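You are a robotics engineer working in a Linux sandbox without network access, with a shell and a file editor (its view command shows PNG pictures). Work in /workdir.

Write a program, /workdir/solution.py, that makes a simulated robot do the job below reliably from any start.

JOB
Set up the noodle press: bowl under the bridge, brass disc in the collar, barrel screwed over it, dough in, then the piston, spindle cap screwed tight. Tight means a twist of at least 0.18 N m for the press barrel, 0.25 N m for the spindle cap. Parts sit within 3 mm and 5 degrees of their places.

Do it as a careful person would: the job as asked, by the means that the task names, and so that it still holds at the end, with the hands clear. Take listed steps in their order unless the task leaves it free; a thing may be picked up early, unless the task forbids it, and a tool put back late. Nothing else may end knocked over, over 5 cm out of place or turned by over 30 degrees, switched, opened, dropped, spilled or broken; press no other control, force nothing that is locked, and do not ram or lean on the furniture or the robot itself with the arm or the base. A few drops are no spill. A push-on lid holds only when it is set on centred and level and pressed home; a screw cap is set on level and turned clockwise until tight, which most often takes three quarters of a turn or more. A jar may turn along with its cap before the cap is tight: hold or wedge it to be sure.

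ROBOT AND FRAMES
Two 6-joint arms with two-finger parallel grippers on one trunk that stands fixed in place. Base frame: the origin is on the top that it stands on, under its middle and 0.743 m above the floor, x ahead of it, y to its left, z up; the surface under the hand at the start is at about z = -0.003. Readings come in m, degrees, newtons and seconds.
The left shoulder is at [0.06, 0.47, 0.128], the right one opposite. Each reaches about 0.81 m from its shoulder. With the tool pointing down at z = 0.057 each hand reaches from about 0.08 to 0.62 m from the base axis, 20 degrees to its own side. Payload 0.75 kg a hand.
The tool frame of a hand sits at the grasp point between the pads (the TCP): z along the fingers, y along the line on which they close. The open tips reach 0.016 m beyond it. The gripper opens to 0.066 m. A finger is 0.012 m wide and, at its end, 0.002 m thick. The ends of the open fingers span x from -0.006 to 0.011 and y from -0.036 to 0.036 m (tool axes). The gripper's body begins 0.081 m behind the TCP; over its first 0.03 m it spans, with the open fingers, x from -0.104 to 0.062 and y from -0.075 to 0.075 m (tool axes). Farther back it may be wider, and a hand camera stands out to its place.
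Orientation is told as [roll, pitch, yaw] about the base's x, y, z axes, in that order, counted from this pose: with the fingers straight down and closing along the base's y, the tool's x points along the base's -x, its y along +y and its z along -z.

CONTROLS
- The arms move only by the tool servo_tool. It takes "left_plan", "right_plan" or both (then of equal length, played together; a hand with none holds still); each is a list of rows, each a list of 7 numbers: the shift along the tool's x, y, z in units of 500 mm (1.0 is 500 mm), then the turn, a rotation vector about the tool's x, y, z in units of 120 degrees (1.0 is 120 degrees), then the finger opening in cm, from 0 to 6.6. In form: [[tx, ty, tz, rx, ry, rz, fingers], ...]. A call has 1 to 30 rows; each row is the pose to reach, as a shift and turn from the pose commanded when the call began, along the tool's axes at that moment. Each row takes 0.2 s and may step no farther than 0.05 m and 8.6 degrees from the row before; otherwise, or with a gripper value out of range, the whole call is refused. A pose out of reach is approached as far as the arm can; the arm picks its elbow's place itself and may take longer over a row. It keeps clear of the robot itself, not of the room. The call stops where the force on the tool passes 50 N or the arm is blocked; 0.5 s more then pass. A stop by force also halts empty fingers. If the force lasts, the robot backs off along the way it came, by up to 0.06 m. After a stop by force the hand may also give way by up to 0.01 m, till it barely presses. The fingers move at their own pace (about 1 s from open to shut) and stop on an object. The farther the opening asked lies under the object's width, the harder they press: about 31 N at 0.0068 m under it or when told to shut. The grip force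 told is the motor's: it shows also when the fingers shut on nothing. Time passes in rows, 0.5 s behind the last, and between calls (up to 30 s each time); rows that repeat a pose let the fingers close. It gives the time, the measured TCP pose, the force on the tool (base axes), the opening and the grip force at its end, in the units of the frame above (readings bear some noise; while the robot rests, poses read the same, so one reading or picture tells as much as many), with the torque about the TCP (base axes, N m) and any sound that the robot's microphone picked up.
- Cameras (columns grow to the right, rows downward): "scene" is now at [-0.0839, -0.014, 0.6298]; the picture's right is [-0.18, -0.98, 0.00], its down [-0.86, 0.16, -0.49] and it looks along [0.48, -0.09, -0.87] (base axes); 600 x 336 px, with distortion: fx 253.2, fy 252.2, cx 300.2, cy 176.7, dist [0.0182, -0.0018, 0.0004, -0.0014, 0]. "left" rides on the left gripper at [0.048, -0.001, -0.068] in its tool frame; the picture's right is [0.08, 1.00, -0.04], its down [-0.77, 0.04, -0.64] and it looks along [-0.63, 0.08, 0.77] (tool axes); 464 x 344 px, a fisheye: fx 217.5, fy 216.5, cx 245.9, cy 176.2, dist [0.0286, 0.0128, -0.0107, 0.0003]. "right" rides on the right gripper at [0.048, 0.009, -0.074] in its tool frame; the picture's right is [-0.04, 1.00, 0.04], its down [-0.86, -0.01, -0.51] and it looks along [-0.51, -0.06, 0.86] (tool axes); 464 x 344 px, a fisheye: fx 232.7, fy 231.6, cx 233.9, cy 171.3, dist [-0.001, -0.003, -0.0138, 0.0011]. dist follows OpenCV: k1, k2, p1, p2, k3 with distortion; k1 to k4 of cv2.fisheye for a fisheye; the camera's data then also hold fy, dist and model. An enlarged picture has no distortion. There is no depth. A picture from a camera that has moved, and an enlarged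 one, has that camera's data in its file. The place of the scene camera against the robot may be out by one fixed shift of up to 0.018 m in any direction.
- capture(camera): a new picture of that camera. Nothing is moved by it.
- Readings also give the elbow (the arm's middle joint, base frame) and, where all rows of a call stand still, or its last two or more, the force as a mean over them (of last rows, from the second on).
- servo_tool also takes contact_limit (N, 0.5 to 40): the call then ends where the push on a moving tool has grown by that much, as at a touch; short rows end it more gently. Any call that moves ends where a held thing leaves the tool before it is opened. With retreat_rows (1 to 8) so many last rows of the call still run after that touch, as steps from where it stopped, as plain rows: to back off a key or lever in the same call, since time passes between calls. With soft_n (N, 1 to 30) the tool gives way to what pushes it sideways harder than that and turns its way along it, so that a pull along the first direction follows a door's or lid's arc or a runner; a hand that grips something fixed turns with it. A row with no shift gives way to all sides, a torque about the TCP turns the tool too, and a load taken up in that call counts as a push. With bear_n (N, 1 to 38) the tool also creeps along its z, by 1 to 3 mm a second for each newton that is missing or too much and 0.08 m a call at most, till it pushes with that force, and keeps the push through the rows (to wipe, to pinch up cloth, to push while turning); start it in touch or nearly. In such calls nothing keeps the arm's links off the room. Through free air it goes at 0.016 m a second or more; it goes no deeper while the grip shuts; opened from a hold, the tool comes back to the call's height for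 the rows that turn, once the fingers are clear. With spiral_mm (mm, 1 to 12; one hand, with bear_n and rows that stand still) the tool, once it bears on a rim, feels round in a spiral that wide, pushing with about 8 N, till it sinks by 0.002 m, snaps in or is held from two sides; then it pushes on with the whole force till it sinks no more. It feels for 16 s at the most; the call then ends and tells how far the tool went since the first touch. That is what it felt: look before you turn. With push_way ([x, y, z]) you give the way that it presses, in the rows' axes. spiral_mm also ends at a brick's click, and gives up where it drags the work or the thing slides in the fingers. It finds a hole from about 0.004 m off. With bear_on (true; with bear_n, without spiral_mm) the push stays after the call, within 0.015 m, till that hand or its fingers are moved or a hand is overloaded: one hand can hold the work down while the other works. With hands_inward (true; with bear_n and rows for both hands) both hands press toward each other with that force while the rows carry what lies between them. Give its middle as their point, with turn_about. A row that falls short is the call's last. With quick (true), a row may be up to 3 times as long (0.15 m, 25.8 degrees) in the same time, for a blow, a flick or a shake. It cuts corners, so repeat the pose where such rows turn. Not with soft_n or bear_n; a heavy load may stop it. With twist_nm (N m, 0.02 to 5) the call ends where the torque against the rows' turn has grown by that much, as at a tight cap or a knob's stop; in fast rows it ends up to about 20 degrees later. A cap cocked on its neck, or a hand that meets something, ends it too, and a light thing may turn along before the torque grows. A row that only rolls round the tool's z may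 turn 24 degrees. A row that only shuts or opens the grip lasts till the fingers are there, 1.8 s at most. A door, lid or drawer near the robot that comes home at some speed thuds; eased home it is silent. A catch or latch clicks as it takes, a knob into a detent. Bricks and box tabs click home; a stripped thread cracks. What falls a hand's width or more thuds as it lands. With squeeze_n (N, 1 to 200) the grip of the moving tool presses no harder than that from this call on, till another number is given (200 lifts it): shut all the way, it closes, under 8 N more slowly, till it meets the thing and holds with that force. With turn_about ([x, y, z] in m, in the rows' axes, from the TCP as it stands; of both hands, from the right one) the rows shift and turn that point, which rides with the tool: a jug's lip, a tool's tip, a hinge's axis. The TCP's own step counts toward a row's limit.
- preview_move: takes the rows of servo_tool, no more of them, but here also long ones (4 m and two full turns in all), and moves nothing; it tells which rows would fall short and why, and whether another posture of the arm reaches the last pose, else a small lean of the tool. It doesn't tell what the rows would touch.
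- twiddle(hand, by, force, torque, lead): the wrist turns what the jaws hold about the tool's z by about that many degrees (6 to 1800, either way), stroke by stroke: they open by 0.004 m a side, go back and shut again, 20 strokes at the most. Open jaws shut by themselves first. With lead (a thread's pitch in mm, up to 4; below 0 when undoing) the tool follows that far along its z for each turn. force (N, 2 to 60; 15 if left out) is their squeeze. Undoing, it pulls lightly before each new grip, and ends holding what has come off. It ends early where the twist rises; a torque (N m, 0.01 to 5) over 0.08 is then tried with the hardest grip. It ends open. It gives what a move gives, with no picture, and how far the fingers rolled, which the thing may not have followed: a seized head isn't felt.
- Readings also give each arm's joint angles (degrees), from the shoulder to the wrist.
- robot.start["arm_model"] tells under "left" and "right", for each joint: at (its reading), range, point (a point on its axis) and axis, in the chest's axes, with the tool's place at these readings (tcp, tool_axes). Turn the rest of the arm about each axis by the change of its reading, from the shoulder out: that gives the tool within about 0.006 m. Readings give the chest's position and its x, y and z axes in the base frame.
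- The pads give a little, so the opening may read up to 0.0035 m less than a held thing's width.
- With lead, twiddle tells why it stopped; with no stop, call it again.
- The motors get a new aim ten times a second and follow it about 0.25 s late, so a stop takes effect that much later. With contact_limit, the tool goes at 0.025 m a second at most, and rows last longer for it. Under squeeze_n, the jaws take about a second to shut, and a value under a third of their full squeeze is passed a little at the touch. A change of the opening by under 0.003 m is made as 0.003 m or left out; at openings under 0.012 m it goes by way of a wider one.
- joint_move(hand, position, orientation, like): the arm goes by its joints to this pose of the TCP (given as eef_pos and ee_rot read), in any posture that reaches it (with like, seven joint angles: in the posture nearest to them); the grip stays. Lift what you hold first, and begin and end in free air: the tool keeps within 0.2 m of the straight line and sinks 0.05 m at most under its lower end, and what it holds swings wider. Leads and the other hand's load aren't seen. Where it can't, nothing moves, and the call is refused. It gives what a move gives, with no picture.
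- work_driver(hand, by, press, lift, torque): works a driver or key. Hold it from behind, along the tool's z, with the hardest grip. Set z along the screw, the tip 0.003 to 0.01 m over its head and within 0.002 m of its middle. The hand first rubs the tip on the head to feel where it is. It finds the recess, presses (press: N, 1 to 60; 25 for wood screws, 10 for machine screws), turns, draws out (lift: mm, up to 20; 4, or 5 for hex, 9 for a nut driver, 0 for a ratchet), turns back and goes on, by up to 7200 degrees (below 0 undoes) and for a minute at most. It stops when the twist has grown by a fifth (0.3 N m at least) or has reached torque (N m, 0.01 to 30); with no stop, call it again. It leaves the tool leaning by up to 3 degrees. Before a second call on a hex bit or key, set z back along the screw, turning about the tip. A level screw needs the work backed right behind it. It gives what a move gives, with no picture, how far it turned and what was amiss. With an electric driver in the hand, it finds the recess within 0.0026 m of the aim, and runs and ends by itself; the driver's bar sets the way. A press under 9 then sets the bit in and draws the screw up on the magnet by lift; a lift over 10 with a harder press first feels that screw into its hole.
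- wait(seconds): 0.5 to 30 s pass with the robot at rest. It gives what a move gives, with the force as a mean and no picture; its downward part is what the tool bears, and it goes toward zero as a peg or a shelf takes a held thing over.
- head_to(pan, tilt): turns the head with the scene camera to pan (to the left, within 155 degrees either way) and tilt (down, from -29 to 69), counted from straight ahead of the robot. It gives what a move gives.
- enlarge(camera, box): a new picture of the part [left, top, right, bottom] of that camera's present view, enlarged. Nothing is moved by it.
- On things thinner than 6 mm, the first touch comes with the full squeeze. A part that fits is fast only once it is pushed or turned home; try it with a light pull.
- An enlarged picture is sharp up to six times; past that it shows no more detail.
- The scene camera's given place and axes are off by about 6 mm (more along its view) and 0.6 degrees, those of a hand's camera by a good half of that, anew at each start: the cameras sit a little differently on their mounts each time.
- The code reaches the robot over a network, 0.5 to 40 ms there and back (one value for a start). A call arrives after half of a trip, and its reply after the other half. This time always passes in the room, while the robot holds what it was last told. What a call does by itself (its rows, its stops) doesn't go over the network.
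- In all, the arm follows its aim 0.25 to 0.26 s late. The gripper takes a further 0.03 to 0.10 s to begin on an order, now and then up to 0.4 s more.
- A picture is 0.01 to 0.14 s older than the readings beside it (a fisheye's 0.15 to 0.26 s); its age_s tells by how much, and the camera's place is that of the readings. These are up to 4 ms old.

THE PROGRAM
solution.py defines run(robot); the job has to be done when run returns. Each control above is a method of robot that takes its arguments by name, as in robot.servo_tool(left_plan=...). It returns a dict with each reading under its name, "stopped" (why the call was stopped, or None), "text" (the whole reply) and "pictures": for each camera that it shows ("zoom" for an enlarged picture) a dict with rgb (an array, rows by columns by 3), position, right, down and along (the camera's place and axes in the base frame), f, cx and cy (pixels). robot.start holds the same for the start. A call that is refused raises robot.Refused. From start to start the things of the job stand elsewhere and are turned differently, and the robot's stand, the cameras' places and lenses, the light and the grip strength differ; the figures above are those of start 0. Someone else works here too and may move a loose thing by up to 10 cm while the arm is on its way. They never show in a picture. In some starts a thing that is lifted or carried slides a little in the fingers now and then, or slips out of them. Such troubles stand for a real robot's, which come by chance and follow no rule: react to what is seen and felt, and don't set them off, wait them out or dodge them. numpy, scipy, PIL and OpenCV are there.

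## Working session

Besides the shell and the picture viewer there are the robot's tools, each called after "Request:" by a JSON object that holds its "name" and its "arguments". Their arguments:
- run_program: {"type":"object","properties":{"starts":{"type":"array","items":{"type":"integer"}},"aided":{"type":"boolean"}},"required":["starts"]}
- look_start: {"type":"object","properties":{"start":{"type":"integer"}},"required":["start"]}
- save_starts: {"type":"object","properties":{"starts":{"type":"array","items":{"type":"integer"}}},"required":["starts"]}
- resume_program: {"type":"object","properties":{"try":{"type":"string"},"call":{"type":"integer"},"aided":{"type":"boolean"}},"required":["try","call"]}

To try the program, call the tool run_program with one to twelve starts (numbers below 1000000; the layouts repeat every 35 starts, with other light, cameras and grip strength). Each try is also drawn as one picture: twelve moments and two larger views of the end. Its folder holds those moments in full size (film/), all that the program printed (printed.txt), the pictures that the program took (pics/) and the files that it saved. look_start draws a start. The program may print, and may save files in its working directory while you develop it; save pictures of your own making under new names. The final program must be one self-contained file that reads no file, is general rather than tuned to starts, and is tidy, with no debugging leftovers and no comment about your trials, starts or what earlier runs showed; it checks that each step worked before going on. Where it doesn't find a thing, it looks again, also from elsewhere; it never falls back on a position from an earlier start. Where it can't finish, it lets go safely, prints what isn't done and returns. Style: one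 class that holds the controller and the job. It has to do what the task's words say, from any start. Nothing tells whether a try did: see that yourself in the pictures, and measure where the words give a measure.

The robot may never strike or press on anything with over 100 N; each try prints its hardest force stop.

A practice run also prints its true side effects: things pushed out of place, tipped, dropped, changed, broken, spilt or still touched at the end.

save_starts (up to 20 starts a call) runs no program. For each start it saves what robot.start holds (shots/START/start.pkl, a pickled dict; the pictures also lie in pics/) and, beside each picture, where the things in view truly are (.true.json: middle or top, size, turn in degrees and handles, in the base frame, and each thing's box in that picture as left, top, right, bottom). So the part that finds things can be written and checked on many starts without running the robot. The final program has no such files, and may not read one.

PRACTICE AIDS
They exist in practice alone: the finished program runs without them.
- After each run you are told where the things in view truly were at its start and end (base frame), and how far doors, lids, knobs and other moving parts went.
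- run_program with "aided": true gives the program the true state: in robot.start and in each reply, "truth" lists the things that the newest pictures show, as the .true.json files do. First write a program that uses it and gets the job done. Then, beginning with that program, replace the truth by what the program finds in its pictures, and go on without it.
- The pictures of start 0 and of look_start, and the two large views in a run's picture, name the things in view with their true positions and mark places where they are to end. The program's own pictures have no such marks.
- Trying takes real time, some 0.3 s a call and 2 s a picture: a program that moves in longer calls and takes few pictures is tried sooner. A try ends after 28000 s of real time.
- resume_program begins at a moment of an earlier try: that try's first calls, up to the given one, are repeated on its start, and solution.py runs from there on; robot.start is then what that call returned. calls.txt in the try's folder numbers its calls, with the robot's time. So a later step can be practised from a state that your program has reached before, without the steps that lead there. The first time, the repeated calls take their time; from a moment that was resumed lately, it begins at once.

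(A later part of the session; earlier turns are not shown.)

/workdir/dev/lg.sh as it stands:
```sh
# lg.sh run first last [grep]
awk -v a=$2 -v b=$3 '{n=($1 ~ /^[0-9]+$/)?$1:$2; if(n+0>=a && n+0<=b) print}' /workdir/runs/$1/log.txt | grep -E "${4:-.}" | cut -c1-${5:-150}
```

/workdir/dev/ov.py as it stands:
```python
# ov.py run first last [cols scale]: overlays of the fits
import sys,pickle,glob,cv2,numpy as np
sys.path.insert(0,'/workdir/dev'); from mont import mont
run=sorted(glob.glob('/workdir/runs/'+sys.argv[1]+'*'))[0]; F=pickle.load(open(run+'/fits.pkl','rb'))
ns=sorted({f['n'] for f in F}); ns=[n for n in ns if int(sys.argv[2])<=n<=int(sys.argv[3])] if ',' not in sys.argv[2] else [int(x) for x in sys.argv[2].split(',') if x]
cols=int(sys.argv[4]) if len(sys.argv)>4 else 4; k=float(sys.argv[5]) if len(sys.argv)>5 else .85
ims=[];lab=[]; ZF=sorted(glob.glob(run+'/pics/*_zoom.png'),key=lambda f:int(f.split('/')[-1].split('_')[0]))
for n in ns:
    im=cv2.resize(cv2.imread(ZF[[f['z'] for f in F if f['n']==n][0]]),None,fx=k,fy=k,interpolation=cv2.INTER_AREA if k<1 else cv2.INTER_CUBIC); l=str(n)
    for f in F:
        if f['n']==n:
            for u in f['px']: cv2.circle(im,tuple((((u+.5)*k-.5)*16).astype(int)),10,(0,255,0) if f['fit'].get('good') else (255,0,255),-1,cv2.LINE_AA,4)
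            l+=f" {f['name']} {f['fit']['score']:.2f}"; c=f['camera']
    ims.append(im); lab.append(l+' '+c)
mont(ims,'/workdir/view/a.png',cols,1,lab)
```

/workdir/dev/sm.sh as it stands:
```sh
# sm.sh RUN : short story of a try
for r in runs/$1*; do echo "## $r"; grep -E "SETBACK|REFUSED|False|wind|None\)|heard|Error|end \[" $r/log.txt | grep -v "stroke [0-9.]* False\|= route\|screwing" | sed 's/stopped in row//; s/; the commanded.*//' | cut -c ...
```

Request:
{"name": "run_program", "arguments": {"starts": [6,15,35,8,9,13], "aided": true}}

```text
start 6: the program ran to its end; ended at 1003 s after 768 calls; force stops 0; side effects: none; picture: runs/027_start6/film.png
truly, at the start (base frame, m): noodle press stand middle [0.254, 0.194, 0.051], turned -2.0 degrees; blue-rimmed bowl middle [0.253, -0.062, 0.027], turned -152.0 degrees; press bridge middle [0.421, -0.187, 0.014], turned 105.0 degrees; brass noodle disc middle [0.18, -0.164, 0.013], turned 119.0 degrees; rice dough roll middle [0.419, 0.154, 0.027], turned -145.0 degrees; green piston middle [0.498, 0.233, 0.017], turned 128.0 degrees; press barrel middle [0.292, 0.431, 0.023], turned 76.0 degrees; spindle cap middle [0.452, 0.336, 0.021], turned -176.0 degrees; blue board middle [0.34, -0.026, 0.0], turned 88.0 degrees; slotted steel disc middle [0.437, 0.054, 0.013], turned 88.0 degrees
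truly, at the end (base frame, m): noodle press stand middle [0.255, 0.195, 0.051], turned -2.0 degrees; blue-rimmed bowl middle [0.255, 0.198, 0.043], turned -150.0 degrees; press bridge middle [0.139, 0.138, 0.016], turned 108.0 degrees; brass noodle disc middle [0.134, 0.137, 0.025], turned 91.0 degrees; rice dough roll middle [0.121, 0.131, 0.051], turned -173.0 degrees; green piston middle [0.499, 0.233, 0.017], turned 128.0 degrees; press barrel middle [0.119, 0.132, 0.059], turned 154.0 degrees; spindle cap middle [0.453, 0.335, 0.021], turned -175.0 degrees; red gift box left lid wing middle [0.346, 0.735, -0.003], turned to 0.0 degrees (shut 90.0, open 0.0); red gift box left back ear middle [0.419, 0.764, -0.003], turned to 0.0 degrees (shut 90.0, open 0.0); red gift box left inner wall middle [0.523, 0.731, -0.003], turned to -0.0 degrees (shut 90.0, open 0.0); red gift box tuck flap middle [0.238, 0.784, -0.003], turned to -0.0 degrees (shut 90.0, open 0.0); red gift box left wall top middle [0.508, 0.759, -0.003], turned to -0.0 degrees (shut 90.0, open 0.0)
truly, parts that move: red gift box left lid wing turns from 90 (shut) to 0 (open) degrees: 0 at the start, 0 to 0 on the way, 0 at the end; red gift box left back ear turns from 90 (shut) to 0 (open) degrees: 0 at the start, 0 to 0 on the way, 0 at the end; red gift box left inner wall turns from 90 (shut) to 0 (open) degrees: -0 at the start, -0 to -0 on the way, -0 at the end; red gift box tuck flap turns from 90 (shut) to 0 (open) degrees: -0 at the start, -0 to -0 on the way, -0 at the end; red gift box left wall top turns from 90 (shut) to 0 (open) degrees: -0 at the start, -0 to -0 on the way, -0 at the end; red gift box lid turns from 90 (shut) to 0 (open) degrees: -0 at the start, -0 to -0 on the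 way, -0 at the end; red gift box left outer wall turns from 90 (shut) to 0 (open) degrees: -0 at the start, -0 to -0 on the way, -0 at the end
Setback: the dough does not sit right
Setback: the dough is not where it was
Setback: the dough is not in the hand
Setback: the dough is not in the hand
Setback: the dough is not where it was
Setback: the dough is not where it was
Setback: the dough is not where it was
Setback: the dough is not in the hand
Setback: the dough is not in the hand
Setback: the dough is not where it was
Setback: the dough is not where it was
Setback: the dough is not where it was
Setback: the dough is not where it was
Setback: the dough is not seen over the press
Not done: dough, piston, cap

start 15: the program ran to its end; ended at 1239 s after 844 calls; force stops 0; side effects: none; picture: runs/027_start15/film.png
truly, at the start (base frame, m): noodle press stand middle [0.447, -0.208, 0.053], turned 113.0 degrees; blue-rimmed bowl middle [0.185, -0.208, 0.028], turned -135.0 degrees; press bridge middle [0.396, 0.002, 0.015], turned 89.0 degrees; brass noodle disc middle [0.459, 0.019, 0.013], turned -83.0 degrees; rice dough roll middle [0.092, 0.183, 0.019], turned 135.0 degrees; green piston middle [0.444, 0.297, 0.014], turned 33.0 degrees; press barrel middle [0.32, 0.211, 0.033], turned -130.0 degrees; spindle cap middle [0.33, 0.415, 0.018], turned 84.0 degrees; slotted steel disc middle [0.382, 0.124, 0.013], turned 99.0 degrees; blue board middle [0.303, 0.029, 0.001], turned 99.0 degrees
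truly, at the end (base frame, m): noodle press stand middle [0.45, -0.209, 0.053], turned 112.0 degrees; blue-rimmed bowl middle [0.449, -0.209, 0.042], turned -157.0 degrees; press bridge middle [0.449, -0.209, 0.084], turned 112.0 degrees; rice dough roll middle [0.45, -0.211, 0.124], turned 76.0 degrees; green piston middle [0.449, -0.208, 0.157], turned -52.0 degrees; press barrel middle [0.449, -0.209, 0.132], turned -83.0 degrees; spindle cap middle [0.449, -0.209, 0.219], turned -101.0 degrees; slotted steel disc middle [0.383, 0.124, 0.013], turned 99.0 degrees
truly, parts that move: red gift box left inner wall turns from 90 (shut) to 0 (open) degrees: -0 at the start, -0 to -0 on the way, -0 at the end; red gift box left wall top turns from 90 (shut) to 0 (open) degrees: -0 at the start, -0 to -0 on the way, -0 at the end
Setback: a pose is out of reach
Setback: the cap is not where it was
The noodle press is set up.

start 35: the program ran to its end; ended at 1238 s after 893 calls; force stops 0; side effects: none; picture: runs/027_start35/film.png
truly, at the start (base frame, m): noodle press stand middle [0.188, -0.08, 0.051], turned 43.0 degrees; blue-rimmed bowl middle [0.157, -0.283, 0.028], turned 125.0 degrees; press bridge middle [0.39, -0.171, 0.015], turned 63.0 degrees; brass noodle disc middle [0.457, 0.087, 0.014], turned -85.0 degrees; rice dough roll middle [0.359, 0.248, 0.027], turned 150.0 degrees; green piston middle [0.505, 0.23, 0.018], turned 15.0 degrees; press barrel middle [0.245, 0.125, 0.032], turned 83.0 degrees; spindle cap middle [0.272, 0.307, 0.017], turned -93.0 degrees; blue board middle [0.308, -0.058, 0.002], turned 80.0 degrees; slotted steel disc middle [0.419, 0.003, 0.014], turned 80.0 degrees
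truly, at the end (base frame, m): noodle press stand middle [0.188, -0.082, 0.051], turned 42.0 degrees; blue-rimmed bowl middle [0.188, -0.083, 0.041], turned 106.0 degrees; press bridge middle [0.188, -0.082, 0.08], turned 42.0 degrees; brass noodle disc middle [0.188, -0.082, 0.09], turned -134.0 degrees; rice dough roll middle [0.189, -0.083, 0.118], turned 16.0 degrees; green piston middle [0.187, -0.081, 0.149], turned -52.0 degrees; press barrel middle [0.188, -0.082, 0.125], turned -67.0 degrees; spindle cap middle [0.188, -0.082, 0.207], turned -134.0 degrees; red gift box left inner wall middle [0.394, 0.631, -0.002], turned to -0.0 degrees (shut 90.0, open 0.0); red gift box left wall top middle [0.395, 0.663, -0.002], turned to -0.0 degrees (shut 90.0, open 0.0); red gift box left outer wall middle [0.396, 0.695, -0.002], turned to -0.0 degrees (shut 90.0, open 0.0); red gift box left back ear middle [0.32, 0.71, -0.002], turned to 0.0 degrees (shut 90.0, open 0.0); red gift box left lid wing middle [0.242, 0.721, -0.002], turned to 0.0 degrees (shut 90.0, open 0.0); red gift box left front ear middle [0.474, 0.704, -0.002], turned to -0.0 degrees (shut 90.0, open 0.0); red gift box back wall middle [0.322, 0.812, -0.002], turned to -0.0 degrees (shut 90.0, open 0.0); red gift box middle [0.401, 0.808, -0.002], turned 88.0 degrees
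truly, parts that move: red gift box left inner wall turns from 90 (shut) to 0 (open) degrees: -0 at the start, -0 to -0 on the way, -0 at the end; red gift box left wall top turns from 90 (shut) to 0 (open) degrees: -0 at the start, -0 to -0 on the way, -0 at the end; red gift box left outer wall turns from 90 (shut) to 0 (open) degrees: -0 at the start, -0 to -0 on the way, -0 at the end; red gift box left back ear turns from 90 (shut) to 0 (open) degrees: 0 at the start, 0 to 0 on the way, 0 at the end; red gift box left lid wing turns from 90 (shut) to 0 (open) degrees: 0 at the start, 0 to 0 on the way, 0 at the end; red gift box left front ear turns from 90 (shut) to 0 (open) degrees: -0 at the start, -0 to -0 on the way, -0 at the end; red gift box back wall turns from 90 (shut) to 0 (open) degrees: -0 at the start, -0 to -0 on the way, -0 at the end
Setback: the bowl is not where it was
Setback: the cap does not go in
Setback: stopped in row 5 (left hand): the held thing left the tool; the commanded pose is now the measured one
The noodle press is set up.

start 8: the program ran to its end; ended at 1122 s after 1018 calls; force stops 0; side effects: np barrel was dropped, not set down; picture: runs/027_start8/film.png
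truly, at the start (base frame, m): noodle press stand middle [0.165, -0.035, 0.049], turned -86.0 degrees; blue-rimmed bowl middle [0.13, -0.265, 0.026], turned -102.0 degrees; press bridge middle [0.318, -0.219, 0.014], turned 73.0 degrees; brass noodle disc middle [0.448, -0.006, 0.012], turned -120.0 degrees; rice dough roll middle [0.285, 0.186, 0.026], turned -52.0 degrees; green piston middle [0.119, 0.106, 0.016], turned -148.0 degrees; press barrel middle [0.408, 0.206, 0.031], turned 158.0 degrees; spindle cap middle [0.274, 0.42, 0.017], turned -164.0 degrees; slotted steel disc middle [0.381, 0.108, 0.012], turned 90.0 degrees; blue board middle [0.283, 0.028, 0.0], turned 90.0 degrees
truly, at the end (base frame, m): noodle press stand middle [0.165, -0.034, 0.049], turned -86.0 degrees; blue-rimmed bowl middle [0.187, -0.023, 0.044], turned -148.0 degrees; press bridge middle [0.091, -0.023, 0.042], turned 125.0 degrees; brass noodle disc middle [0.008, -0.089, 0.003], turned -102.0 degrees; rice dough roll middle [-0.037, -0.125, 0.015], turned 119.0 degrees; green piston middle [0.119, 0.107, 0.016], turned -148.0 degrees; press barrel middle [0.057, -0.051, 0.03], turned -56.0 degrees; spindle cap middle [0.274, 0.421, 0.016], turned -164.0 degrees; red gift box left inner wall middle [0.35, 0.757, -0.003], turned to -0.0 degrees (shut 90.0, open 0.0); slotted steel disc middle [0.381, 0.108, 0.012], turned 90.0 degrees; red gift box left wall top middle [0.349, 0.789, -0.003], turned to -0.0 degrees (shut 90.0, open 0.0)
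truly, parts that move: red gift box left inner wall turns from 90 (shut) to 0 (open) degrees: -0 at the start, -0 to -0 on the way, -0 at the end; red gift box left wall top turns from 90 (shut) to 0 (open) degrees: -0 at the start, -0 to -0 on the way, -0 at the end
Setback: the dough does not sit right
Setback: the dough is not found
Setback: the dough is not found
Setback: the dough is not found
Setback: the dough is not found
Setback: the dough is not found
Setback: the dough is not found
Setback: the dough is not found
Setback: the dough is not found
Setback: the dough is not found
Setback: the dough is not found
Setback: the dough is not found
Setback: the dough is not found
Setback: the dough is not found
Not done: dough, piston, cap

start 9: the program ran to its end; ended at 1498 s after 1010 calls; force stops 0; side effects: np piston went on too early; picture: runs/027_start9/film.png
truly, at the start (base frame, m): noodle press stand middle [0.154, 0.053, 0.046], turned -86.0 degrees; blue-rimmed bowl middle [0.214, -0.22, 0.025], turned -171.0 degrees; press bridge middle [0.441, -0.109, 0.012], turned 172.0 degrees; brass noodle disc middle [0.526, 0.309, 0.01], turned 151.0 degrees; rice dough roll middle [0.36, 0.182, 0.025], turned 108.0 degrees; green piston middle [0.472, 0.221, 0.015], turned 161.0 degrees; press barrel middle [0.331, -0.018, 0.03], turned -102.0 degrees; spindle cap middle [0.289, 0.371, 0.018], turned 33.0 degrees; blue board middle [0.333, 0.031, -0.002], turned 82.0 degrees; slotted steel disc middle [0.437, 0.097, 0.01], turned 82.0 degrees
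truly, at the end (base frame, m): noodle press stand middle [0.154, 0.053, 0.046], turned -87.0 degrees; blue-rimmed bowl middle [0.204, 0.033, 0.041], turned 126.0 degrees; press bridge middle [0.095, 0.03, 0.037], turned -128.0 degrees; brass noodle disc middle [0.079, 0.044, 0.033], turned 55.0 degrees; rice dough roll middle [0.057, 0.062, 0.027], turned 60.0 degrees; green piston middle [0.031, 0.083, 0.023], turned 53.0 degrees; press barrel middle [0.059, 0.06, 0.03], turned 41.0 degrees; spindle cap middle [-0.01, 0.117, 0.016], turned -128.0 degrees; red gift box left inner wall middle [0.482, 0.757, -0.005], turned to -0.0 degrees (shut 90.0, open 0.0); slotted steel disc middle [0.437, 0.098, 0.01], turned 82.0 degrees
truly, parts that move: red gift box left inner wall turns from 90 (shut) to 0 (open) degrees: -0 at the start, -0 to -0 on the way, -0 at the end; red gift box left wall top turns from 90 (shut) to 0 (open) degrees: -0 at the start, -0 to -0 on the way, -0 at the end
Setback: the bowl is not where it was
Setback: the cap does not sit right
Setback: the cap is not seen over the press
Setback: the cap does not sit right
Setback: the cap is not where it was
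Setback: the cap is not where it was
Setback: the cap is not found
Setback: the cap is not found
Setback: the cap is not found
Setback: the cap is not found
Setback: the cap is not found
Setback: the cap is not found
Setback: the cap is not found
Setback: the cap is not found
Not done: cap

start 13: the program ran to its end; ended at 1064 s after 782 calls; force stops 0; side effects: none; picture: runs/027_start13/film.png
truly, at the start (base frame, m): noodle press stand middle [0.271, 0.019, 0.049], turned 53.0 degrees; blue-rimmed bowl middle [0.264, -0.263, 0.027], turned -4.0 degrees; press bridge middle [0.414, -0.227, 0.014], turned -65.0 degrees; brass noodle disc middle [0.154, -0.223, 0.013], turned -74.0 degrees; rice dough roll middle [0.437, 0.345, 0.015], turned -7.0 degrees; green piston middle [0.452, 0.157, 0.017], turned 5.0 degrees; press barrel middle [0.323, 0.346, 0.021], turned 83.0 degrees; spindle cap middle [0.278, 0.161, 0.03], turned 8.0 degrees; blue board middle [0.314, -0.038, 0.001], turned 83.0 degrees; slotted steel disc middle [0.419, 0.031, 0.013], turned 83.0 degrees; red gift box left inner wall middle [0.467, 0.707, -0.002], turned to -0.0 degrees (shut 90.0, open 0.0)
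truly, at the end (base frame, m): noodle press stand middle [0.271, 0.019, 0.049], turned 53.0 degrees; blue-rimmed bowl middle [0.272, 0.02, 0.039], turned 35.0 degrees; press bridge middle [0.271, 0.019, 0.079], turned -128.0 degrees; rice dough roll middle [0.273, 0.019, 0.116], turned -70.0 degrees; green piston middle [0.271, 0.02, 0.147], turned -2.0 degrees; press barrel middle [0.271, 0.019, 0.123], turned 6.0 degrees; spindle cap middle [0.271, 0.019, 0.205], turned -41.0 degrees; red gift box left inner wall middle [0.467, 0.707, -0.002], turned to -0.0 degrees (shut 90.0, open 0.0); red gift box left wall top middle [0.471, 0.739, -0.002], turned to -0.0 degrees (shut 90.0, open 0.0); red gift box left back ear middle [0.399, 0.792, -0.002], turned to 0.0 degrees (shut 90.0, open 0.0); red gift box left outer wall middle [0.474, 0.772, -0.002], turned to -0.0 degrees (shut 90.0, open 0.0)
truly, parts that move: red gift box left inner wall turns from 90 (shut) to 0 (open) degrees: -0 at the start, -0 to -0 on the way, -0 at the end; red gift box left wall top turns from 90 (shut) to 0 (open) degrees: -0 at the start, -0 to -0 on the way, -0 at the end; red gift box left back ear turns from 90 (shut) to 0 (open) degrees: 0 at the start, 0 to 0 on the way, 0 at the end; red gift box left outer wall turns from 90 (shut) to 0 (open) degrees: -0 at the start, -0 to -0 on the way, -0 at the end; red gift box left lid wing turns from 90 (shut) to 0 (open) degrees: 0 at the start, 0 to 0 on the way, 0 at the end; red gift box left front ear turns from 90 (shut) to 0 (open) degrees: -0 at the start, -0 to -0 on the way, -0 at the end
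Setback: stopped in row 6 (right hand): the held thing left the tool; the commanded pose is now the measured one
Setback: the cap does not sit right
The noodle press is set up.
```

```bash
cd /workdir; sh dev/sm.sh 027 130 9
```

```text
## runs/027_start13
== 137 t210.2 SETBACK  6 (right hand): the held thing left the tool pick reach move send
= 392 wind n24 med6 max47 0 4 5 7 7 14 15 17 20 13 16 16 27 47 | F [2. -4. 6.] brace [0. 0. -0.]
= 500 seated cap False [-0.3 -0.4 12.7] 0.7
== 500 t712.5 SETBACK the cap does not sit right insert expect
= 511 seek scene [('steel disc', None)]
= 546 seek scene [('steel disc', None)]
= 773 wind n25 med25 max54 26 25 23 31 33 32 35 32 37 41 36 38 42 54 | F [1. -4. 8.] brace [-0. 0. -0.]
== 782 t1064.2 real1963 cpu137 top7.2 size0.954 end []
## runs/027_start15
= 401 wind n18 med16 max64 6 9 14 15 12 21 20 20 20 16 21 21 38 64 | F [11. 5. 5.] brace [-0. 0. -0.]
== 402 t576.1 SETBACK a pose is out of reach screw stroke grip send
= 429 wind n2 med49 max97 1 97 | F [-2. -2. 5.] brace [-0. 0. -0.]
= 577 seated cap False [1.4 -1.5 16.3] 1.2
= 687 wind n75 med12 max22 0 0 5 0 0 -4 -1 0 -6 -4 -3 -3 -6 -6 | F [1. -1. 35.] brace [2. -0. -0.]
== 693 t1039.5 SETBACK the cap is not where it was screw stroke sight
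= 807 wind n41 med5 max27 4 3 2 3 4 7 5 6 10 21 22 22 19 27 | F [3. -0. 1.] brace [0. -0. 0.]
= 835 wind n20 med28 max59 1 4 27 27 30 39 32 36 35 35 29 35 39 59 | F [2. 0. 0.] brace [0. -0. 0.]
== 844 t1238.6 real2058 cpu152 top7.4 size1.018 end []
## runs/027_start35
== 58 t95.2 SETBACK the bowl is not where it was pick grasp sight
= 396 wind n36 med7 max47 13 10 13 14 13 15 16 18 21 21 17 20 27 47 | F [1. 1. 8.] brace [-0. -0. -0.]
= 501 seated cap False [-1.9 2. 14.2] 0.8
= 503 seated cap False [-1.8 2.1 14.4] 0.5
= 505 seated cap False [-1.9 4.2 31.] 0.7
= 516 seated cap False [2.3 -1.7 10.8] 2.8
= 518 seated cap False [2.3 -1.6 10.7] 3.2
= 520 seated cap False [2.8 -1.6 10.9] 1.9
= 522 seated cap False [1.6 0. 17.5] 2.1
## runs/027_start6
= 354 wind n54 med4 max47 3 2 5 8 13 16 15 15 15 21 16 16 27 47 | F [-2. -0. 8.] brace [-0. 0. 0.]
== 399 t566.5 SETBACK the dough does not sit right insert expect
== 437 t636.3 SETBACK the dough is not where it was pick grasp sight
== 459 t661.2 SETBACK the dough is not in the hand pick expect
== 483 t689.4 SETBACK the dough is not in the hand pick expect
== 502 t710.1 SETBACK the dough is not where it was pick grasp sight
= 520 seek left [('dough', None)]
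= 531 seek right [('dough', None)]
= 541 seek left [('dough', None)]
## runs/027_start8
= 189 seated barrel False [2.1 3.4 7.8] 0.3
= 191 seated barrel False [2.6 3.7 7.9] 0.1
= 193 seated barrel False [1.6 3.5 11.] 0.7
= 195 seated barrel False [0.7 2.4 22.1] 0.2
= 395 wind n32 med4 max65 1 3 1 4 2 6 10 8 13 15 12 14 36 65 | F [-2. -2. 4.] brace [-0. 0. 0.]
== 441 t637.2 SETBACK the dough does not sit right insert expect
= 475 seek scene [('dough', None)]
= 481 seek left [('dough', None)]
= 489 seek right [('dough', None)]
## runs/027_start9
== 57 t93.2 SETBACK the bowl is not where it was pick grasp sight
= 410 wind n43 med6 max39 6 12 11 13 14 24 21 22 25 25 24 25 24 39 | F [-1. 3. 6.] brace [-0. -0. -0.]
= 515 seated cap False [-0.7 0.6 15.1] 1.0
== 515 t744.9 SETBACK the cap does not sit right insert expect
== 538 t793.7 SETBACK the cap is not seen over the press insert expect
= 539 seated cap False [2.2 0.1 44.5] 1.3
== 583 t872.3 SETBACK the cap does not sit right insert expect
== 615 t933.2 SETBACK the cap is not where it was pick grasp sight
== 647 t997.8 SETBACK the cap is not where it was pick grasp sight
```

```bash
cd /workdir && sh dev/lg.sh 027_start6 392 399 | cut -c1-140; echo; sh dev/lg.sh 027_start8 434 441 | cut -c1-140; echo;  sh dev/lg.sh 027_start9 506 515 | cut -c1-140; echo; sh dev/lg.sh 027_start13 492 500 | cut -c1-140
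```

```text
 392 look right dough BAD 0.46 sh 0.71 odd 54 [8.6 5.1 -0.3 0.3 -8. -1.9] err [-0.3 -0.2 10.] tilt 0.5/1
 393 move left n17 t553.8 [-60. -18. 38.] miss [-0.3 -0.9 3. -0.3 -0.8 0.2] F [-0. 3. -5.] w 65.7
 394 look left barrel BAD 0.14 sh 0.84 odd 15 [-6.7 2. 3.5 -1.4 -1.7 -0.8] err [130.1 63.2 70.6] tilt 0.6/26
 394 look left dough BAD 0.15 sh 0.90 odd 1 [-0.6 -1.5 1.3 0.3 0.2 -0.1] err [129.2 64.2 70.7] tilt 0.6/26
 396 move left n33 t562.9 [120. 41. 2.] miss [1.6 -2.8 -6.6 0.6 0.8 -0.2] F [-5. 4. -2.] w 65.7
 397 look left barrel BAD 0.13 sh 0.88 odd 4 [1. -3.4 -0.5 0.9 0.2 0.9] err [130.1 63.2 70.6] tilt 0.6/26
 397 look left dough BAD 0.17 sh 0.84 odd 20 [-3.1 5.9 6.5 2.3 1.3 -1.7] err [129.2 64.2 70.7] tilt 0.6/26
 398 move left n7 t566.5 [-28. 15. 17.] miss [-2. -0.2 1.3 -0.3 -0.4 -0.] F [5. -3. 4.] w 65.7
 399 look left barrel BAD 0.18 sh 0.93 odd 38 [21.3 13.9 8.2 -8.3 -2.6 4.] err [130.1 63.2 70.6] tilt 0.6/26
 399 look left dough BAD 0.13 sh 0.50 odd 0 [1.6 -0.5 0.7 0.4 1.2 1.5] err [129.2 64.2 70.7] tilt 0.6/26
== 399 t566.5 SETBACK the dough does not sit right insert expect

 434 look right barrel BAD 0.46 sh 0.65 odd 39 [-10.5 -20.4 -7.9 6.6 2.4 -2.6] err [98.9 14.7 78.8] tilt 0.4/88
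 435 look right dough BAD 0.11 sh 0.70 odd 2 [1.5 -0.9 -1.1 -2. 1.1 -0.5] err [207.5 88.9 153.8] tilt 1.1/90
 436 move left n21 t624.1 [52. 27. 37.] miss [-0.5 -0.3 0.4 -0.5 0.3 -0.4] F [-4. 8. -5.] w 65.9
 437 look left barrel BAD 0.06 sh 0.89 odd 8 [1. -0.1 -1.8 -0.9 1.7 1.1] err [111.9 15.7 96.8] tilt 0.4/106
 437 look left dough BAD 0.14 sh 0.72 odd 7 [2. 4.6 3.8 1. 1. -2.6] err [206. 89.7 104.2] tilt 0.4/90
 438 move left n22 t630.5 [-50. -25. 17.] miss [0.1 -0.8 -0. 0.1 -0.5 0.1] F [1. -5. 0.] w 65.9
 439 look left barrel BAD 0.12 sh 0.70 odd 4 [3. -0.9 -2.4 0.1 -1.6 2.4] err [111.9 15.7 96.8] tilt 0.4/106
 439 look left dough BAD 0.14 sh 0.59 odd 29 [9.3 -7.8 -6.5 0.7 0.9 0.3] err [206. 89.7 104.2] tilt 0.4/90
 440 move left n23 t637.2 [-11. 30. -10.] miss [0.1 0.1 0.1 0.2 0.2 -0.] F [1. -9. 2.] w 65.9
 441 look left barrel BAD 0.22 sh 0.89 odd 40 [11.3 0.2 -0.2 -0.6 -2.3 2.] err [111.9 15.7 96.8] tilt 0.4/106
 441 look left dough BAD 0.21 sh 0.89 odd 28 [10.3 -3.7 -4.7 -1.1 -4.8 2.6] err [206. 89.7 104.2] tilt 0.4/90
== 441 t637.2 SETBACK the dough does not sit right insert expect

 506 look right barrel sc 0.81 sh 0.79 odd 3 [-0.5 -0.5 -0.1 -0.8 -0.4 -0.] err [3.3 2.4 1.2] tilt 6.0/6
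 506 look right cap sc 0.59 sh 0.92 odd 6 [-0. 0.1 -1.8 1.4 -0.9 -0.5] err [3.5 1.9 0.5] tilt 6.3/6
 507 move left n8 t738.6 [1. -0. -5.] miss [0.4 -0.1 -0.9 -0.1 0.1 -0.1] F [2. -0. 2.] w 8.6
 507 settled in 1 [0.5 -0.1 -1.1 -0. 0.1 -0.1]
 508 move left n5 t740.4 [1. 0. -11.] miss [-0.1 -0. 1.7 -0. 0.2 -0.1] F [0. 1. 4.] w 8.6
 509 look right barrel sc 0.83 sh 0.57 odd 0 [-0.2 -0.3 0.2 -0.6 -0.2 0.] err [4.2 2.3 1.3] tilt 6.1/6
 509 look right cap sc 0.54 sh 0.92 odd 6 [-0.3 0.7 -1.5 2. -0.7 -1.5] err [4. 1.7 1.4] tilt 6.6/6
= 509 seated cap True [1.2 0. 4.5] 0.7
 510 grip left 17.1 -> 16.5 0.0
 511 move left n5 t744.9 [20. 32. 25.] miss [-0.8 0.9 4.5 -0.4 0.3 -0.2] F [-1. -1. -4.] w 16.5
 512 look right barrel sc 0.90 sh 0.53 odd 1 [0.1 -0.3 0.7 -0.4 0.5 0.4] err [4.2 2.4 1.4] tilt 6.0/6
 513 look right cap sc 0.52 sh 1.00 odd 1 [-0.1 0.3 -0.3 -1.9 -0.3 0.3] err [4.1 1.6 1.4] tilt 6.8/6
 514 look left barrel sc 0.60 sh 0.17 odd 5 [0.5 -11.6 -2.2 2. -0.1 -1.] err [5.3 1.8 -8.9] tilt 5.2/6
 515 look left cap sc 0.63 sh 0.80 odd 8 [-0.8 0.4 -1.3 1.2 0.3 -1.1] err [4.4 1.3 1.9] tilt 6.3/6
= 515 seated cap False [-0.7 0.6 15.1] 1.0
== 515 t744.9 SETBACK the cap does not sit right insert expect

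 492 move left n7 t706.3 [2. -1. -2.] miss [0.2 -0.3 1.8 0. -0.1 -0.] F [1. -1. 1.] w 8.0
 492 settled in 1 [0.4 -0.3 1.8 0. -0.1 0.]
 493 move left n6 t708.3 [-0. 0. -15.] miss [-0.6 -0.4 1.4 -0.1 -0.1 0.2] F [2. 1. 2.] w 8.0
 494 look right barrel sc 0.84 sh 0.56 odd 2 [-0. -0.8 -0.4 -0.1 -0. -0.] err [6.2 1.7 1.5] tilt 0.6/0
 494 look right cap sc 0.57 sh 0.93 odd 2 [-0.5 0.5 -1.3 0. -1. -0.6] err [6.5 1.8 0.8] tilt 1.5/0
= 494 seated cap True [-0.7 0.8 3.9] 1.0
 495 grip left 16.6 -> 17.1 0.1
 496 move left n5 t712.5 [29. 32. 12.] miss [-1.9 -1.1 -0.2 -0.2 0.5 -0.] F [1. -1. -4.] w 17.1
 497 look right barrel sc 0.87 sh 0.56 odd 0 [0.2 -0.1 -0. 0.1 0.3 0.3] err [6.3 1.7 1.5] tilt 0.5/0
 498 look right cap sc 0.57 sh 0.99 odd 0 [-0.2 0.3 -0.5 0.1 -0.1 -0.1] err [5.8 1.6 0.8] tilt 1.6/0
 499 look left barrel sc 0.53 sh 0.24 odd 5 [0.3 -8.8 -4.4 1.2 0.1 -0.5] err [6.3 1.7 -7.2] tilt 0.5/0
 500 look left cap sc 0.63 sh 0.83 odd 6 [-1.3 0.2 -0.8 0.6 0.6 -1.] err [5.9 1.4 1.] tilt 1.0/0
= 500 seated cap False [-0.3 -0.4 12.7] 0.7
== 500 t712.5 SETBACK the cap does not sit right insert expect
```

```bash
cd /workdir && sh dev/lg.sh 027_start6 384 391 | cut -c1-140; echo; sh dev/lg.sh 027_start8 428 433 | cut -c1-140; grep -h "route dough" runs/027_start{6,8}/log.txt | head -3; python3 dev/ov.py 027_start6 384 392 5 0.55
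```

```text
 384 look left barrel sc 0.75 sh 0.73 odd 3 [-0.1 -0.5 0.5 0.6 0.3 -0.2] err [-1.9 3.2 -0.5] tilt 0.4/1
 384 look left dough sc 0.73 sh 0.89 odd 0 [0. 0. -0. -0. 0.6 -0.7] err [-1.2 3.6 -0.3] tilt 0.4/1
 385 look right barrel sc 0.74 sh 0.90 odd 1 [-0.2 0.3 -0.2 -0.1 -0.1 -0.1] err [-1.9 3.2 -0.4] tilt 0.5/1
 385 look right dough sc 0.77 sh 0.84 odd 1 [-0.3 -0. -0.3 0.1 -0.3 -0.1] err [-1.2 3.5 -0.3] tilt 0.5/1
 386 move left n7 t536.9 [1. -0. -5.] miss [0.3 0.4 0.3 -0.4 -0.4 -0.5] F [0. -0. 2.] w 36.3
 386 settled in 1 [0.5 0.2 0.2 -0.4 -0.4 -0.5]
 387 move left n12 t540.1 [0. -1. -28.] miss [-0.1 0.4 0.3 0.2 0.1 0.2] F [0. 0. 2.] w 36.3
 388 look right barrel sc 0.74 sh 0.81 odd 0 [-0.1 0.2 -0.1 -0.1 -0.2 -0.2] err [-1.9 3.2 -0.3] tilt 0.6/1
 388 look right dough sc 0.76 sh 0.51 odd 0 [0.1 0.1 0.1 -0.2 0.1 -0.1] err [-1.3 3.8 0.] tilt 0.5/1
= 388 seated dough True [0.5 -0.1 51.3] 0.3
 389 grip left 49.3 -> 40.7 0.1
 390 move left n5 t548.4 [-0. 0. 45.] miss [0.2 1.2 -4.2 1. 0.6 0.2] F [0. -2. -12.] w 40.7
 391 look right barrel BAD 0.14 sh 0.85 odd 5 [-0.1 -1.1 -0.2 0.7 -0.5 0.7] err [-1.9 1.2 -41.4] tilt 0.6/1

 428 move left n7 t603.8 [1. -0. -0.] miss [0.5 -0.9 -0.7 0.1 0.1 0.1] F [2. -11. 2.] w 34.0
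 429 move left n7 t606.0 [-0. 1. 0.] miss [-0.4 0.5 0.6 -0.1 0.2 0.] F [2. -12. 2.] w 34.0
 429 settled in 3 [-0.4 0.1 0.3 -0. 0.2 0.]
 430 move left n12 t609.1 [1. 0. -28.] miss [1.5 0.3 1. -0.1 -0.3 0.] F [2. -11. 1.] w 34.0
 431 look right barrel sc 0.77 sh 0.79 odd 0 [0. 0.2 -0.1 -0.2 0. 0.1] err [4. -1.3 1.8] tilt 0.5/0
 431 look right dough sc 0.84 sh 0.50 odd 0 [0.6 0.3 -0.5 0. 0.6 0.1] err [3.5 -1.1 1.8] tilt 1.1/0
= 431 seated dough True [-2.1 -0.3 49.6] 0.7
 432 grip left 47.4 -> 38.9 0.1
 433 move left n5 t617.6 [-4. 11. 43.] miss [-0.1 0.5 0. 0.1 -0. 0.1] F [0. -1. -3.] w 47.0
= route dough cost 1.3 ('left', 0) None
= route dough cost 1.9 ('left', 15) None
= route dough cost 2.2 ('left', 15) None
```

View /workdir/view/a.png

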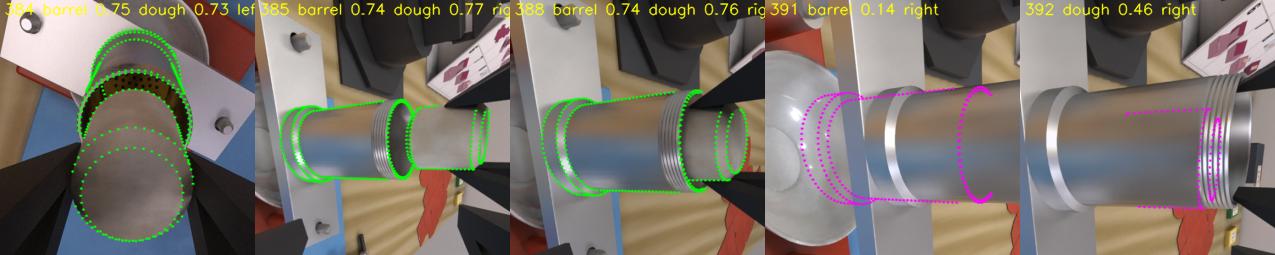

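```bash
cd /workdir && grep -h "route cap" runs/027_start35/log.txt; sh dev/lg.sh 027_start35 484 522 | cut -c1-130 | grep -v "look left barrel\|look right barrel" | head -40; grep "seated cap" runs/027_start35/log.txt | cut -c3-50 | tail -22 | paste - - -; python3 dev/ov.py 027_start35 501,503,505,516, 0 4 0.7
```

```text
= route cap cost 3.3 ('left', 60) None
= route cap cost 4.2 ('left', 60) None
= route cap cost 4.5 ('left', 75) None
 484 grip left 0.0 -> 7.8 33.6
 485 move left n5 t677.8 [0. 0. 40.] miss [-0.3 -1.9 0.6 -0.3 0.3 -0.] F [0. -0. -6.] w 7.8
 486 look left cap sc 0.54 sh 0.60 odd 1 [-1.6 -0.5 0.9 -0.3 -0.3 0.] err [-1.9 -1.2 0.8] tilt 101.4/100
 487 move left n25 t684.4 [-84. -381. 181.] miss [-0.4 -0.3 -10.9 1.4 0.1 -0.3] F [-2. 6. -1.] w 7.8
 488 look left cap sc 0.54 sh 0.52 odd 0 [-0.1 -0. -0. 0. -0. 0.] err [-2.3 -2.2 -0.4] tilt 1.5/1
 489 move right n16 t689.3 [-47. 352. -41.] miss [-2. 0.3 -5.6 -1.3 -0.1 0.2] F [-8. -6. -2.] w 66.0
 490 look right cap BAD 0.45 sh 0.92 odd 3 [0.6 -0.5 -1.1 -0.8 -1. 1.3] err [-2.3 -2.3 -0.5] tilt 1.6/1
 491 move right n21 t695.5 [-115. -80. 29.] miss [-1. -1.4 3.8 1.1 -0.8 0.2] F [2. 4. 4.] w 66.0
 492 look right cap sc 0.50 sh 0.93 odd 15 [2. 0.3 -2.6 2.5 1.5 0.8] err [-3.5 -2. 0.3] tilt 0.9/1
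 493 move left n2 t697.7 [0. 2. -9.] miss [1.4 0.1 -0.1 0.1 0. 0.1] F [5. -8. -1.] w 7.8
 494 look left cap sc 0.55 sh 0.48 odd 2 [-0.1 0.3 -0.6 0.9 0. -0.2] err [-3.4 -1.2 0.9] tilt 0.7/1
 495 look right cap sc 0.50 sh 0.93 odd 9 [-0. 0.7 -1.9 1.6 -1.3 -0.4] err [-3.4 -1.3 1.6] tilt 0.3/1
 496 move left n7 t701.9 [-2. 1. -5.] miss [-1.6 0.2 0.6 -0.3 -0.3 0.1] F [-1. 2. -1.] w 7.8
 497 move left n7 t704.2 [2. -0. -1.] miss [0.2 0.2 -0.3 0.1 0.1 -0.2] F [-1. 2. 1.] w 7.8
 497 settled in 2 [0.1 0.3 -0.3 0.1 0.1 -0.2]
 498 move left n5 t705.9 [-0. -0. -12.] miss [-0.1 -0.7 1.8 -0. 0. -0.] F [1. 0. 3.] w 7.8
 499 look right cap sc 0.51 sh 0.93 odd 3 [0.4 0.5 -1.1 0.9 2.4 0.6] err [-3.3 -1.5 1.1] tilt 0.8/0
 500 move left n2 t708.3 [0. 0. -3.] miss [0. -0.9 3. -0.3 0.2 0.2] F [0. 1. 4.] w 7.8
 501 look right cap sc 0.50 sh 0.93 odd 1 [-0. 0.3 0.1 -0.3 -1.6 -0.3] err [-4. -2.4 1.1] tilt 0.9/0
= 501 seated cap False [-1.9 2. 14.2] 0.8
 502 move left n3 t710.8 [0. 1. 6.] miss [-0.3 -0.6 -5.9 0.3 0. 0.2] F [1. -3. -8.] w 7.8
 503 look right cap sc 0.51 sh 0.93 odd 2 [0. 0.2 -0.3 0.7 2.6 0.7] err [-4.2 -1.9 1.2] tilt 0.7/0
= 503 seated cap False [-1.8 2.1 14.4] 0.5
 504 move left n5 t713.6 [0. 0. 14.] miss [-0.8 0.2 4.1 -0. -0. 0.1] F [-0. -1. -5.] w 7.8
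 505 look right cap sc 0.49 sh 0.93 odd 2 [0.1 -0.3 -0.7 0.4 -1.6 -0.5] err [-3.9 -2. 0.7] tilt 1.5/1
= 505 seated cap False [-1.9 4.2 31.] 0.7
 506 move left n2 t716.0 [2. 4. -11.] miss [-0.1 -0.5 -0.1 0.1 -0.1 -0.3] F [4. -9. -1.] w 7.8
 507 look left cap sc 0.53 sh 0.49 odd 4 [0.8 -0.2 0.2 1. -0.1 0.7] err [-3.8 -2.4 1.3] tilt 0.5/1
 508 look right cap sc 0.52 sh 0.93 odd 5 [0.3 0.4 -0.6 1.1 -1. -0.1] err [-3.9 -2.3 1.7] tilt 0.8/1
 509 move left n7 t720.4 [0. 1. -5.] miss [0.6 0. 3.3 -0.6 0. -0.1] F [1. 1. 1.] w 7.8
 510 move left n7 t722.5 [-1. -0. -3.] miss [1. 0.1 3.3 -0.2 0.1 0.2] F [-0. 3. 4.] w 7.8
 511 move left n7 t724.7 [-1. -0. -2.] miss [0.2 -0.5 1.7 -0.4 0.2 0.4] F [2. 2. 7.] w 7.8
 512 move left n7 t726.8 [-0. 0. -2.] miss [-0.2 -1.1 2. -0.1 -0.3 -0.1] F [1. 1. 8.] w 7.8
 513 move left n7 t729.0 [-0. 1. -2.] miss [0.4 -0.6 1.8 -0.4 0.1 -0.] F [2. -2. 8.] w 7.8
 514 move left n7 t731.1 [-0. 1. -2.] miss [0.6 1.1 1.9 -0.2 0.1 0.2] F [2. -0. 9.] w 7.8
 514 settled in 6 [0.7 0.4 3.1 -0.4 0. 0.2]
 515 move left n7 t733.2 [-1. -1. -16.] miss [2.4 -0.7 15.4 -1.6 0.1 0.8] F [1. 3. 16.] w 7.8
 516 look right cap sc 0.51 sh 0.93 odd 3 [1.2 0.3 -1.4 1.2 0.7 1.4] err [-3.4 -2. 1.2] tilt 3.6/3
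= 516 seated cap False [2.3 -1.7 10.8] 2.8
 517 move left n2 t735.7 [0. 0. -3.] miss [-0.1 -0.2 3. -0.1 0.3 0.1] F [1. 0. 11.] w 7.8
529 seated cap False [0.1 0.4 13.4] 2.5	531 seated cap False [-0.1 0.3 11.5] 2.8	533 seated cap False [-1.1 1.4 17.8] 0.8
535 seated cap False [-5.6 6.1 29.8] 2.7	542 seated cap False [-1.7 4. 15.1] 1.9	544 seated cap False [-2.1 5.4 14.2] 2.8
546 seated cap False [-0.9 4.2 15.4] 1.7	548 seated cap False [-3.2 5.9 28.5] 1.1	555 seated cap False [-0.8 2.5 15.3] 2.4
557 seated cap False [-0.9 2.7 14.9] 2.9	559 seated cap False [-0.6 3.1 18.4] 2.5	568 seated cap False [-1.7 3.5 14.4] 1.9
570 seated cap False [-1.8 5. 13.8] 2.3	572 seated cap False [-1.9 5.3 14.9] 1.6	575 seated cap False [-3. 7.7 27.4] 1.9
627 seated cap False [-0.6 0.3 10.2] 1.3	629 seated cap False [-0.6 0.5 10.2] 1.6	631 seated cap False [1.4 1.4 15.4] 1.3
633 seated cap False [1.3 1.5 24.5] 0.9	641 seated cap True [-0.8 2.7 4.7] 0.9	647 seated cap True [-0.3 1.1 4.1] 0.6
891 seated cap True [-0. -0.6 -0.5] 0.8		
```

View /workdir/view/a.png

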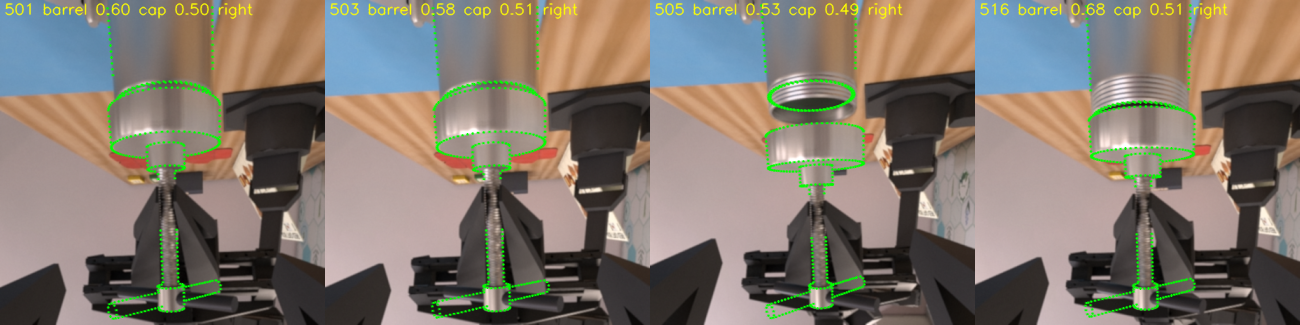

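```bash
cd /workdir && sh dev/lg.sh 027_start35 468 496 "look" | cut -c1-130 | grep -v steel;  python3 dev/ov.py 027_start35 479,486,490,492,494, 0 5 0.55; python3 - <<'E'
import re,glob
for f in sorted(glob.glob('/workdir/runs/02[67]_*/log.txt')):
    out=[]
    for l in open(f):
        m=re.match(r' (\d+) look (\w+) (.*?) sc ([\d.]+) sh ([\d.]+) odd (\d+) \[(.*?)\] err \[(.*?)\]',l)
        if m:
            s=[float(x) for x in m[7].split()]; e=[float(x) for x in m[8].split()]
            if sum(x*x for x in s[:3])>36 and int(m[1])>48: out.append(f"{m[1]} {m[2][0]} {m[3]} {m[4]}/{m[5]} d{sum(x*x for x in s[:3])**.5:.0f} e{sum(x*x for x in e)**.5:.0f}")
    print(f[14:25],'; '.join(out[:9]))
E
```

```text
 468 look right barrel sc 0.74 sh 0.80 odd 2 [0. -0.2 0.2 -0. -0.4 -0.6] err [-2.9 -2.2 0.2] tilt 0.0/0
 469 look right piston BAD 0.42 sh 1.00 odd 64 [-11.4 4.1 -7.7 -0.3 2.3 0.5] err [-0.4 -2. 19.4] tilt 0.6/0
 471 look left barrel sc 0.81 sh 0.88 odd 1 [0.9 0.8 0.5 -0.2 0.3 0.1] err [-2.8 -2.2 0.3] tilt 0.1/0
 471 look left piston sc 0.79 sh 0.91 odd 1 [0.2 -1. -0.4 0.2 -0.2 -0.3] err [-2.4 -1.9 0.7] tilt 0.1/0
 474 look scene stand sc 0.83 sh 0.31 odd 0 [0.1 0.2 0.7 -0.1 -0.2 0.1] err [-2.6 -1.8 0.] tilt 0.1/0
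 475 look scene cap sc 0.68 sh 1.00 odd 0 [0.2 0. -0.3 0. 0.3 -0.] err [-1. -1.5 1.9] tilt 100.9/101
 479 look left cap sc 0.68 sh 1.00 odd 4 [1. 1.5 -0.2 0.9 -1.7 -0.4] err [-1.5 -1.9 1.3] tilt 101.6/101
 481 look left cap sc 0.60 sh 0.78 odd 1 [-0.1 0.7 -0.7 0.6 -1.1 -0.1] err [-1.9 -1.7 1.3] tilt 102.0/101
 486 look left cap sc 0.54 sh 0.60 odd 1 [-1.6 -0.5 0.9 -0.3 -0.3 0.] err [-1.9 -1.2 0.8] tilt 101.4/100
 488 look left cap sc 0.54 sh 0.52 odd 0 [-0.1 -0. -0. 0. -0. 0.] err [-2.3 -2.2 -0.4] tilt 1.5/1
 490 look right barrel sc 0.68 sh 0.95 odd 8 [-0.7 0.2 0.4 -0. -1.6 -1.2] err [-3.9 -1.9 0.3] tilt 0.7/0
 490 look right cap BAD 0.45 sh 0.92 odd 3 [0.6 -0.5 -1.1 -0.8 -1. 1.3] err [-2.3 -2.3 -0.5] tilt 1.6/1
 492 look right barrel sc 0.68 sh 0.54 odd 2 [-0. -0.6 0.6 0.4 1.4 0.9] err [-3.5 -1.6 0.3] tilt 0.5/0
 492 look right cap sc 0.50 sh 0.93 odd 15 [2. 0.3 -2.6 2.5 1.5 0.8] err [-3.5 -2. 0.3] tilt 0.9/1
 494 look left barrel BAD 0.27 sh 0.44 odd 111 [-12.6 40.9 1.9 -5.6 -1.5 4.7] err [-3.3 -1.5 1.1] tilt 0.4/0
 494 look left cap sc 0.55 sh 0.48 odd 2 [-0.1 0.3 -0.6 0.9 0. -0.2] err [-3.4 -1.2 0.9] tilt 0.7/1
 495 look right barrel sc 0.63 sh 0.42 odd 3 [0.2 -0.9 0.2 0.8 0.8 0.3] err [-3.3 -1.2 1.1] tilt 0.4/0
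 495 look right cap sc 0.50 sh 0.93 odd 9 [-0. 0.7 -1.9 1.6 -1.3 -0.4] err [-3.4 -1.3 1.6] tilt 0.3/1
026_start1/ 607 l bridge 0.79/0.38 d8 e6; 610 l cap 0.47/0.96 d7 e8; 620 l bridge 0.77/0.32 d7 e6; 620 l cap 0.63/0.99 d7 e5
026_start15 
026_start6/ 71 s bowl 0.63/1.00 d6 e5; 173 s bridge 0.83/1.00 d7 e6; 390 l dough 0.79/0.91 d10 e5; 566 l cap 0.46/1.00 d7 e7
027_start13 154 s disc 0.64/1.00 d7 e7; 499 l barrel 0.53/0.24 d10 e10; 525 r barrel 0.82/1.00 d7 e8
027_start15 98 r steel disc 0.84/0.84 d28 e4; 531 l cap 0.66/1.00 d7 e5; 710 r cap 0.51/0.92 d7 e6
027_start35 56 r bowl 0.58/0.90 d22 e44; 501 r barrel 0.60/0.24 d10 e9; 516 r barrel 0.68/0.26 d9 e3; 584 s stand 0.77/0.34 d7 e3
027_start6/ 435 s dough 0.80/1.00 d7 e5; 451 s dough 0.78/1.00 d8 e6; 474 s dough 0.73/1.00 d10 e5; 500 s dough 0.77/1.00 d9 e5; 565 s dough 0.75/1.00 d8 e5; 579 s dough 0.79/1.00 d8 e6; 604 s dough 0.78/1.00 d8 e7; 627 s dough 0.78/1.00 d8 e7; 667 l dough 0.47/1.00 d12 e318
027_start8/ 
027_start9/ 145 s stand 0.81/0.35 d7 e5; 514 l barrel 0.60/0.17 d12 e11; 564 l barrel 0.81/0.57 d9 e7; 577 l barrel 0.79/0.56 d24 e5; 577 l cap 0.74/0.80 d8 e6; 586 s stand 0.54/0.33 d11 e18; 612 s cap 0.49/0.97 d14 e97; 618 s stand 0.53/0.33 d6 e16; 644 s cap 0.49/0.97 d16 e97
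```

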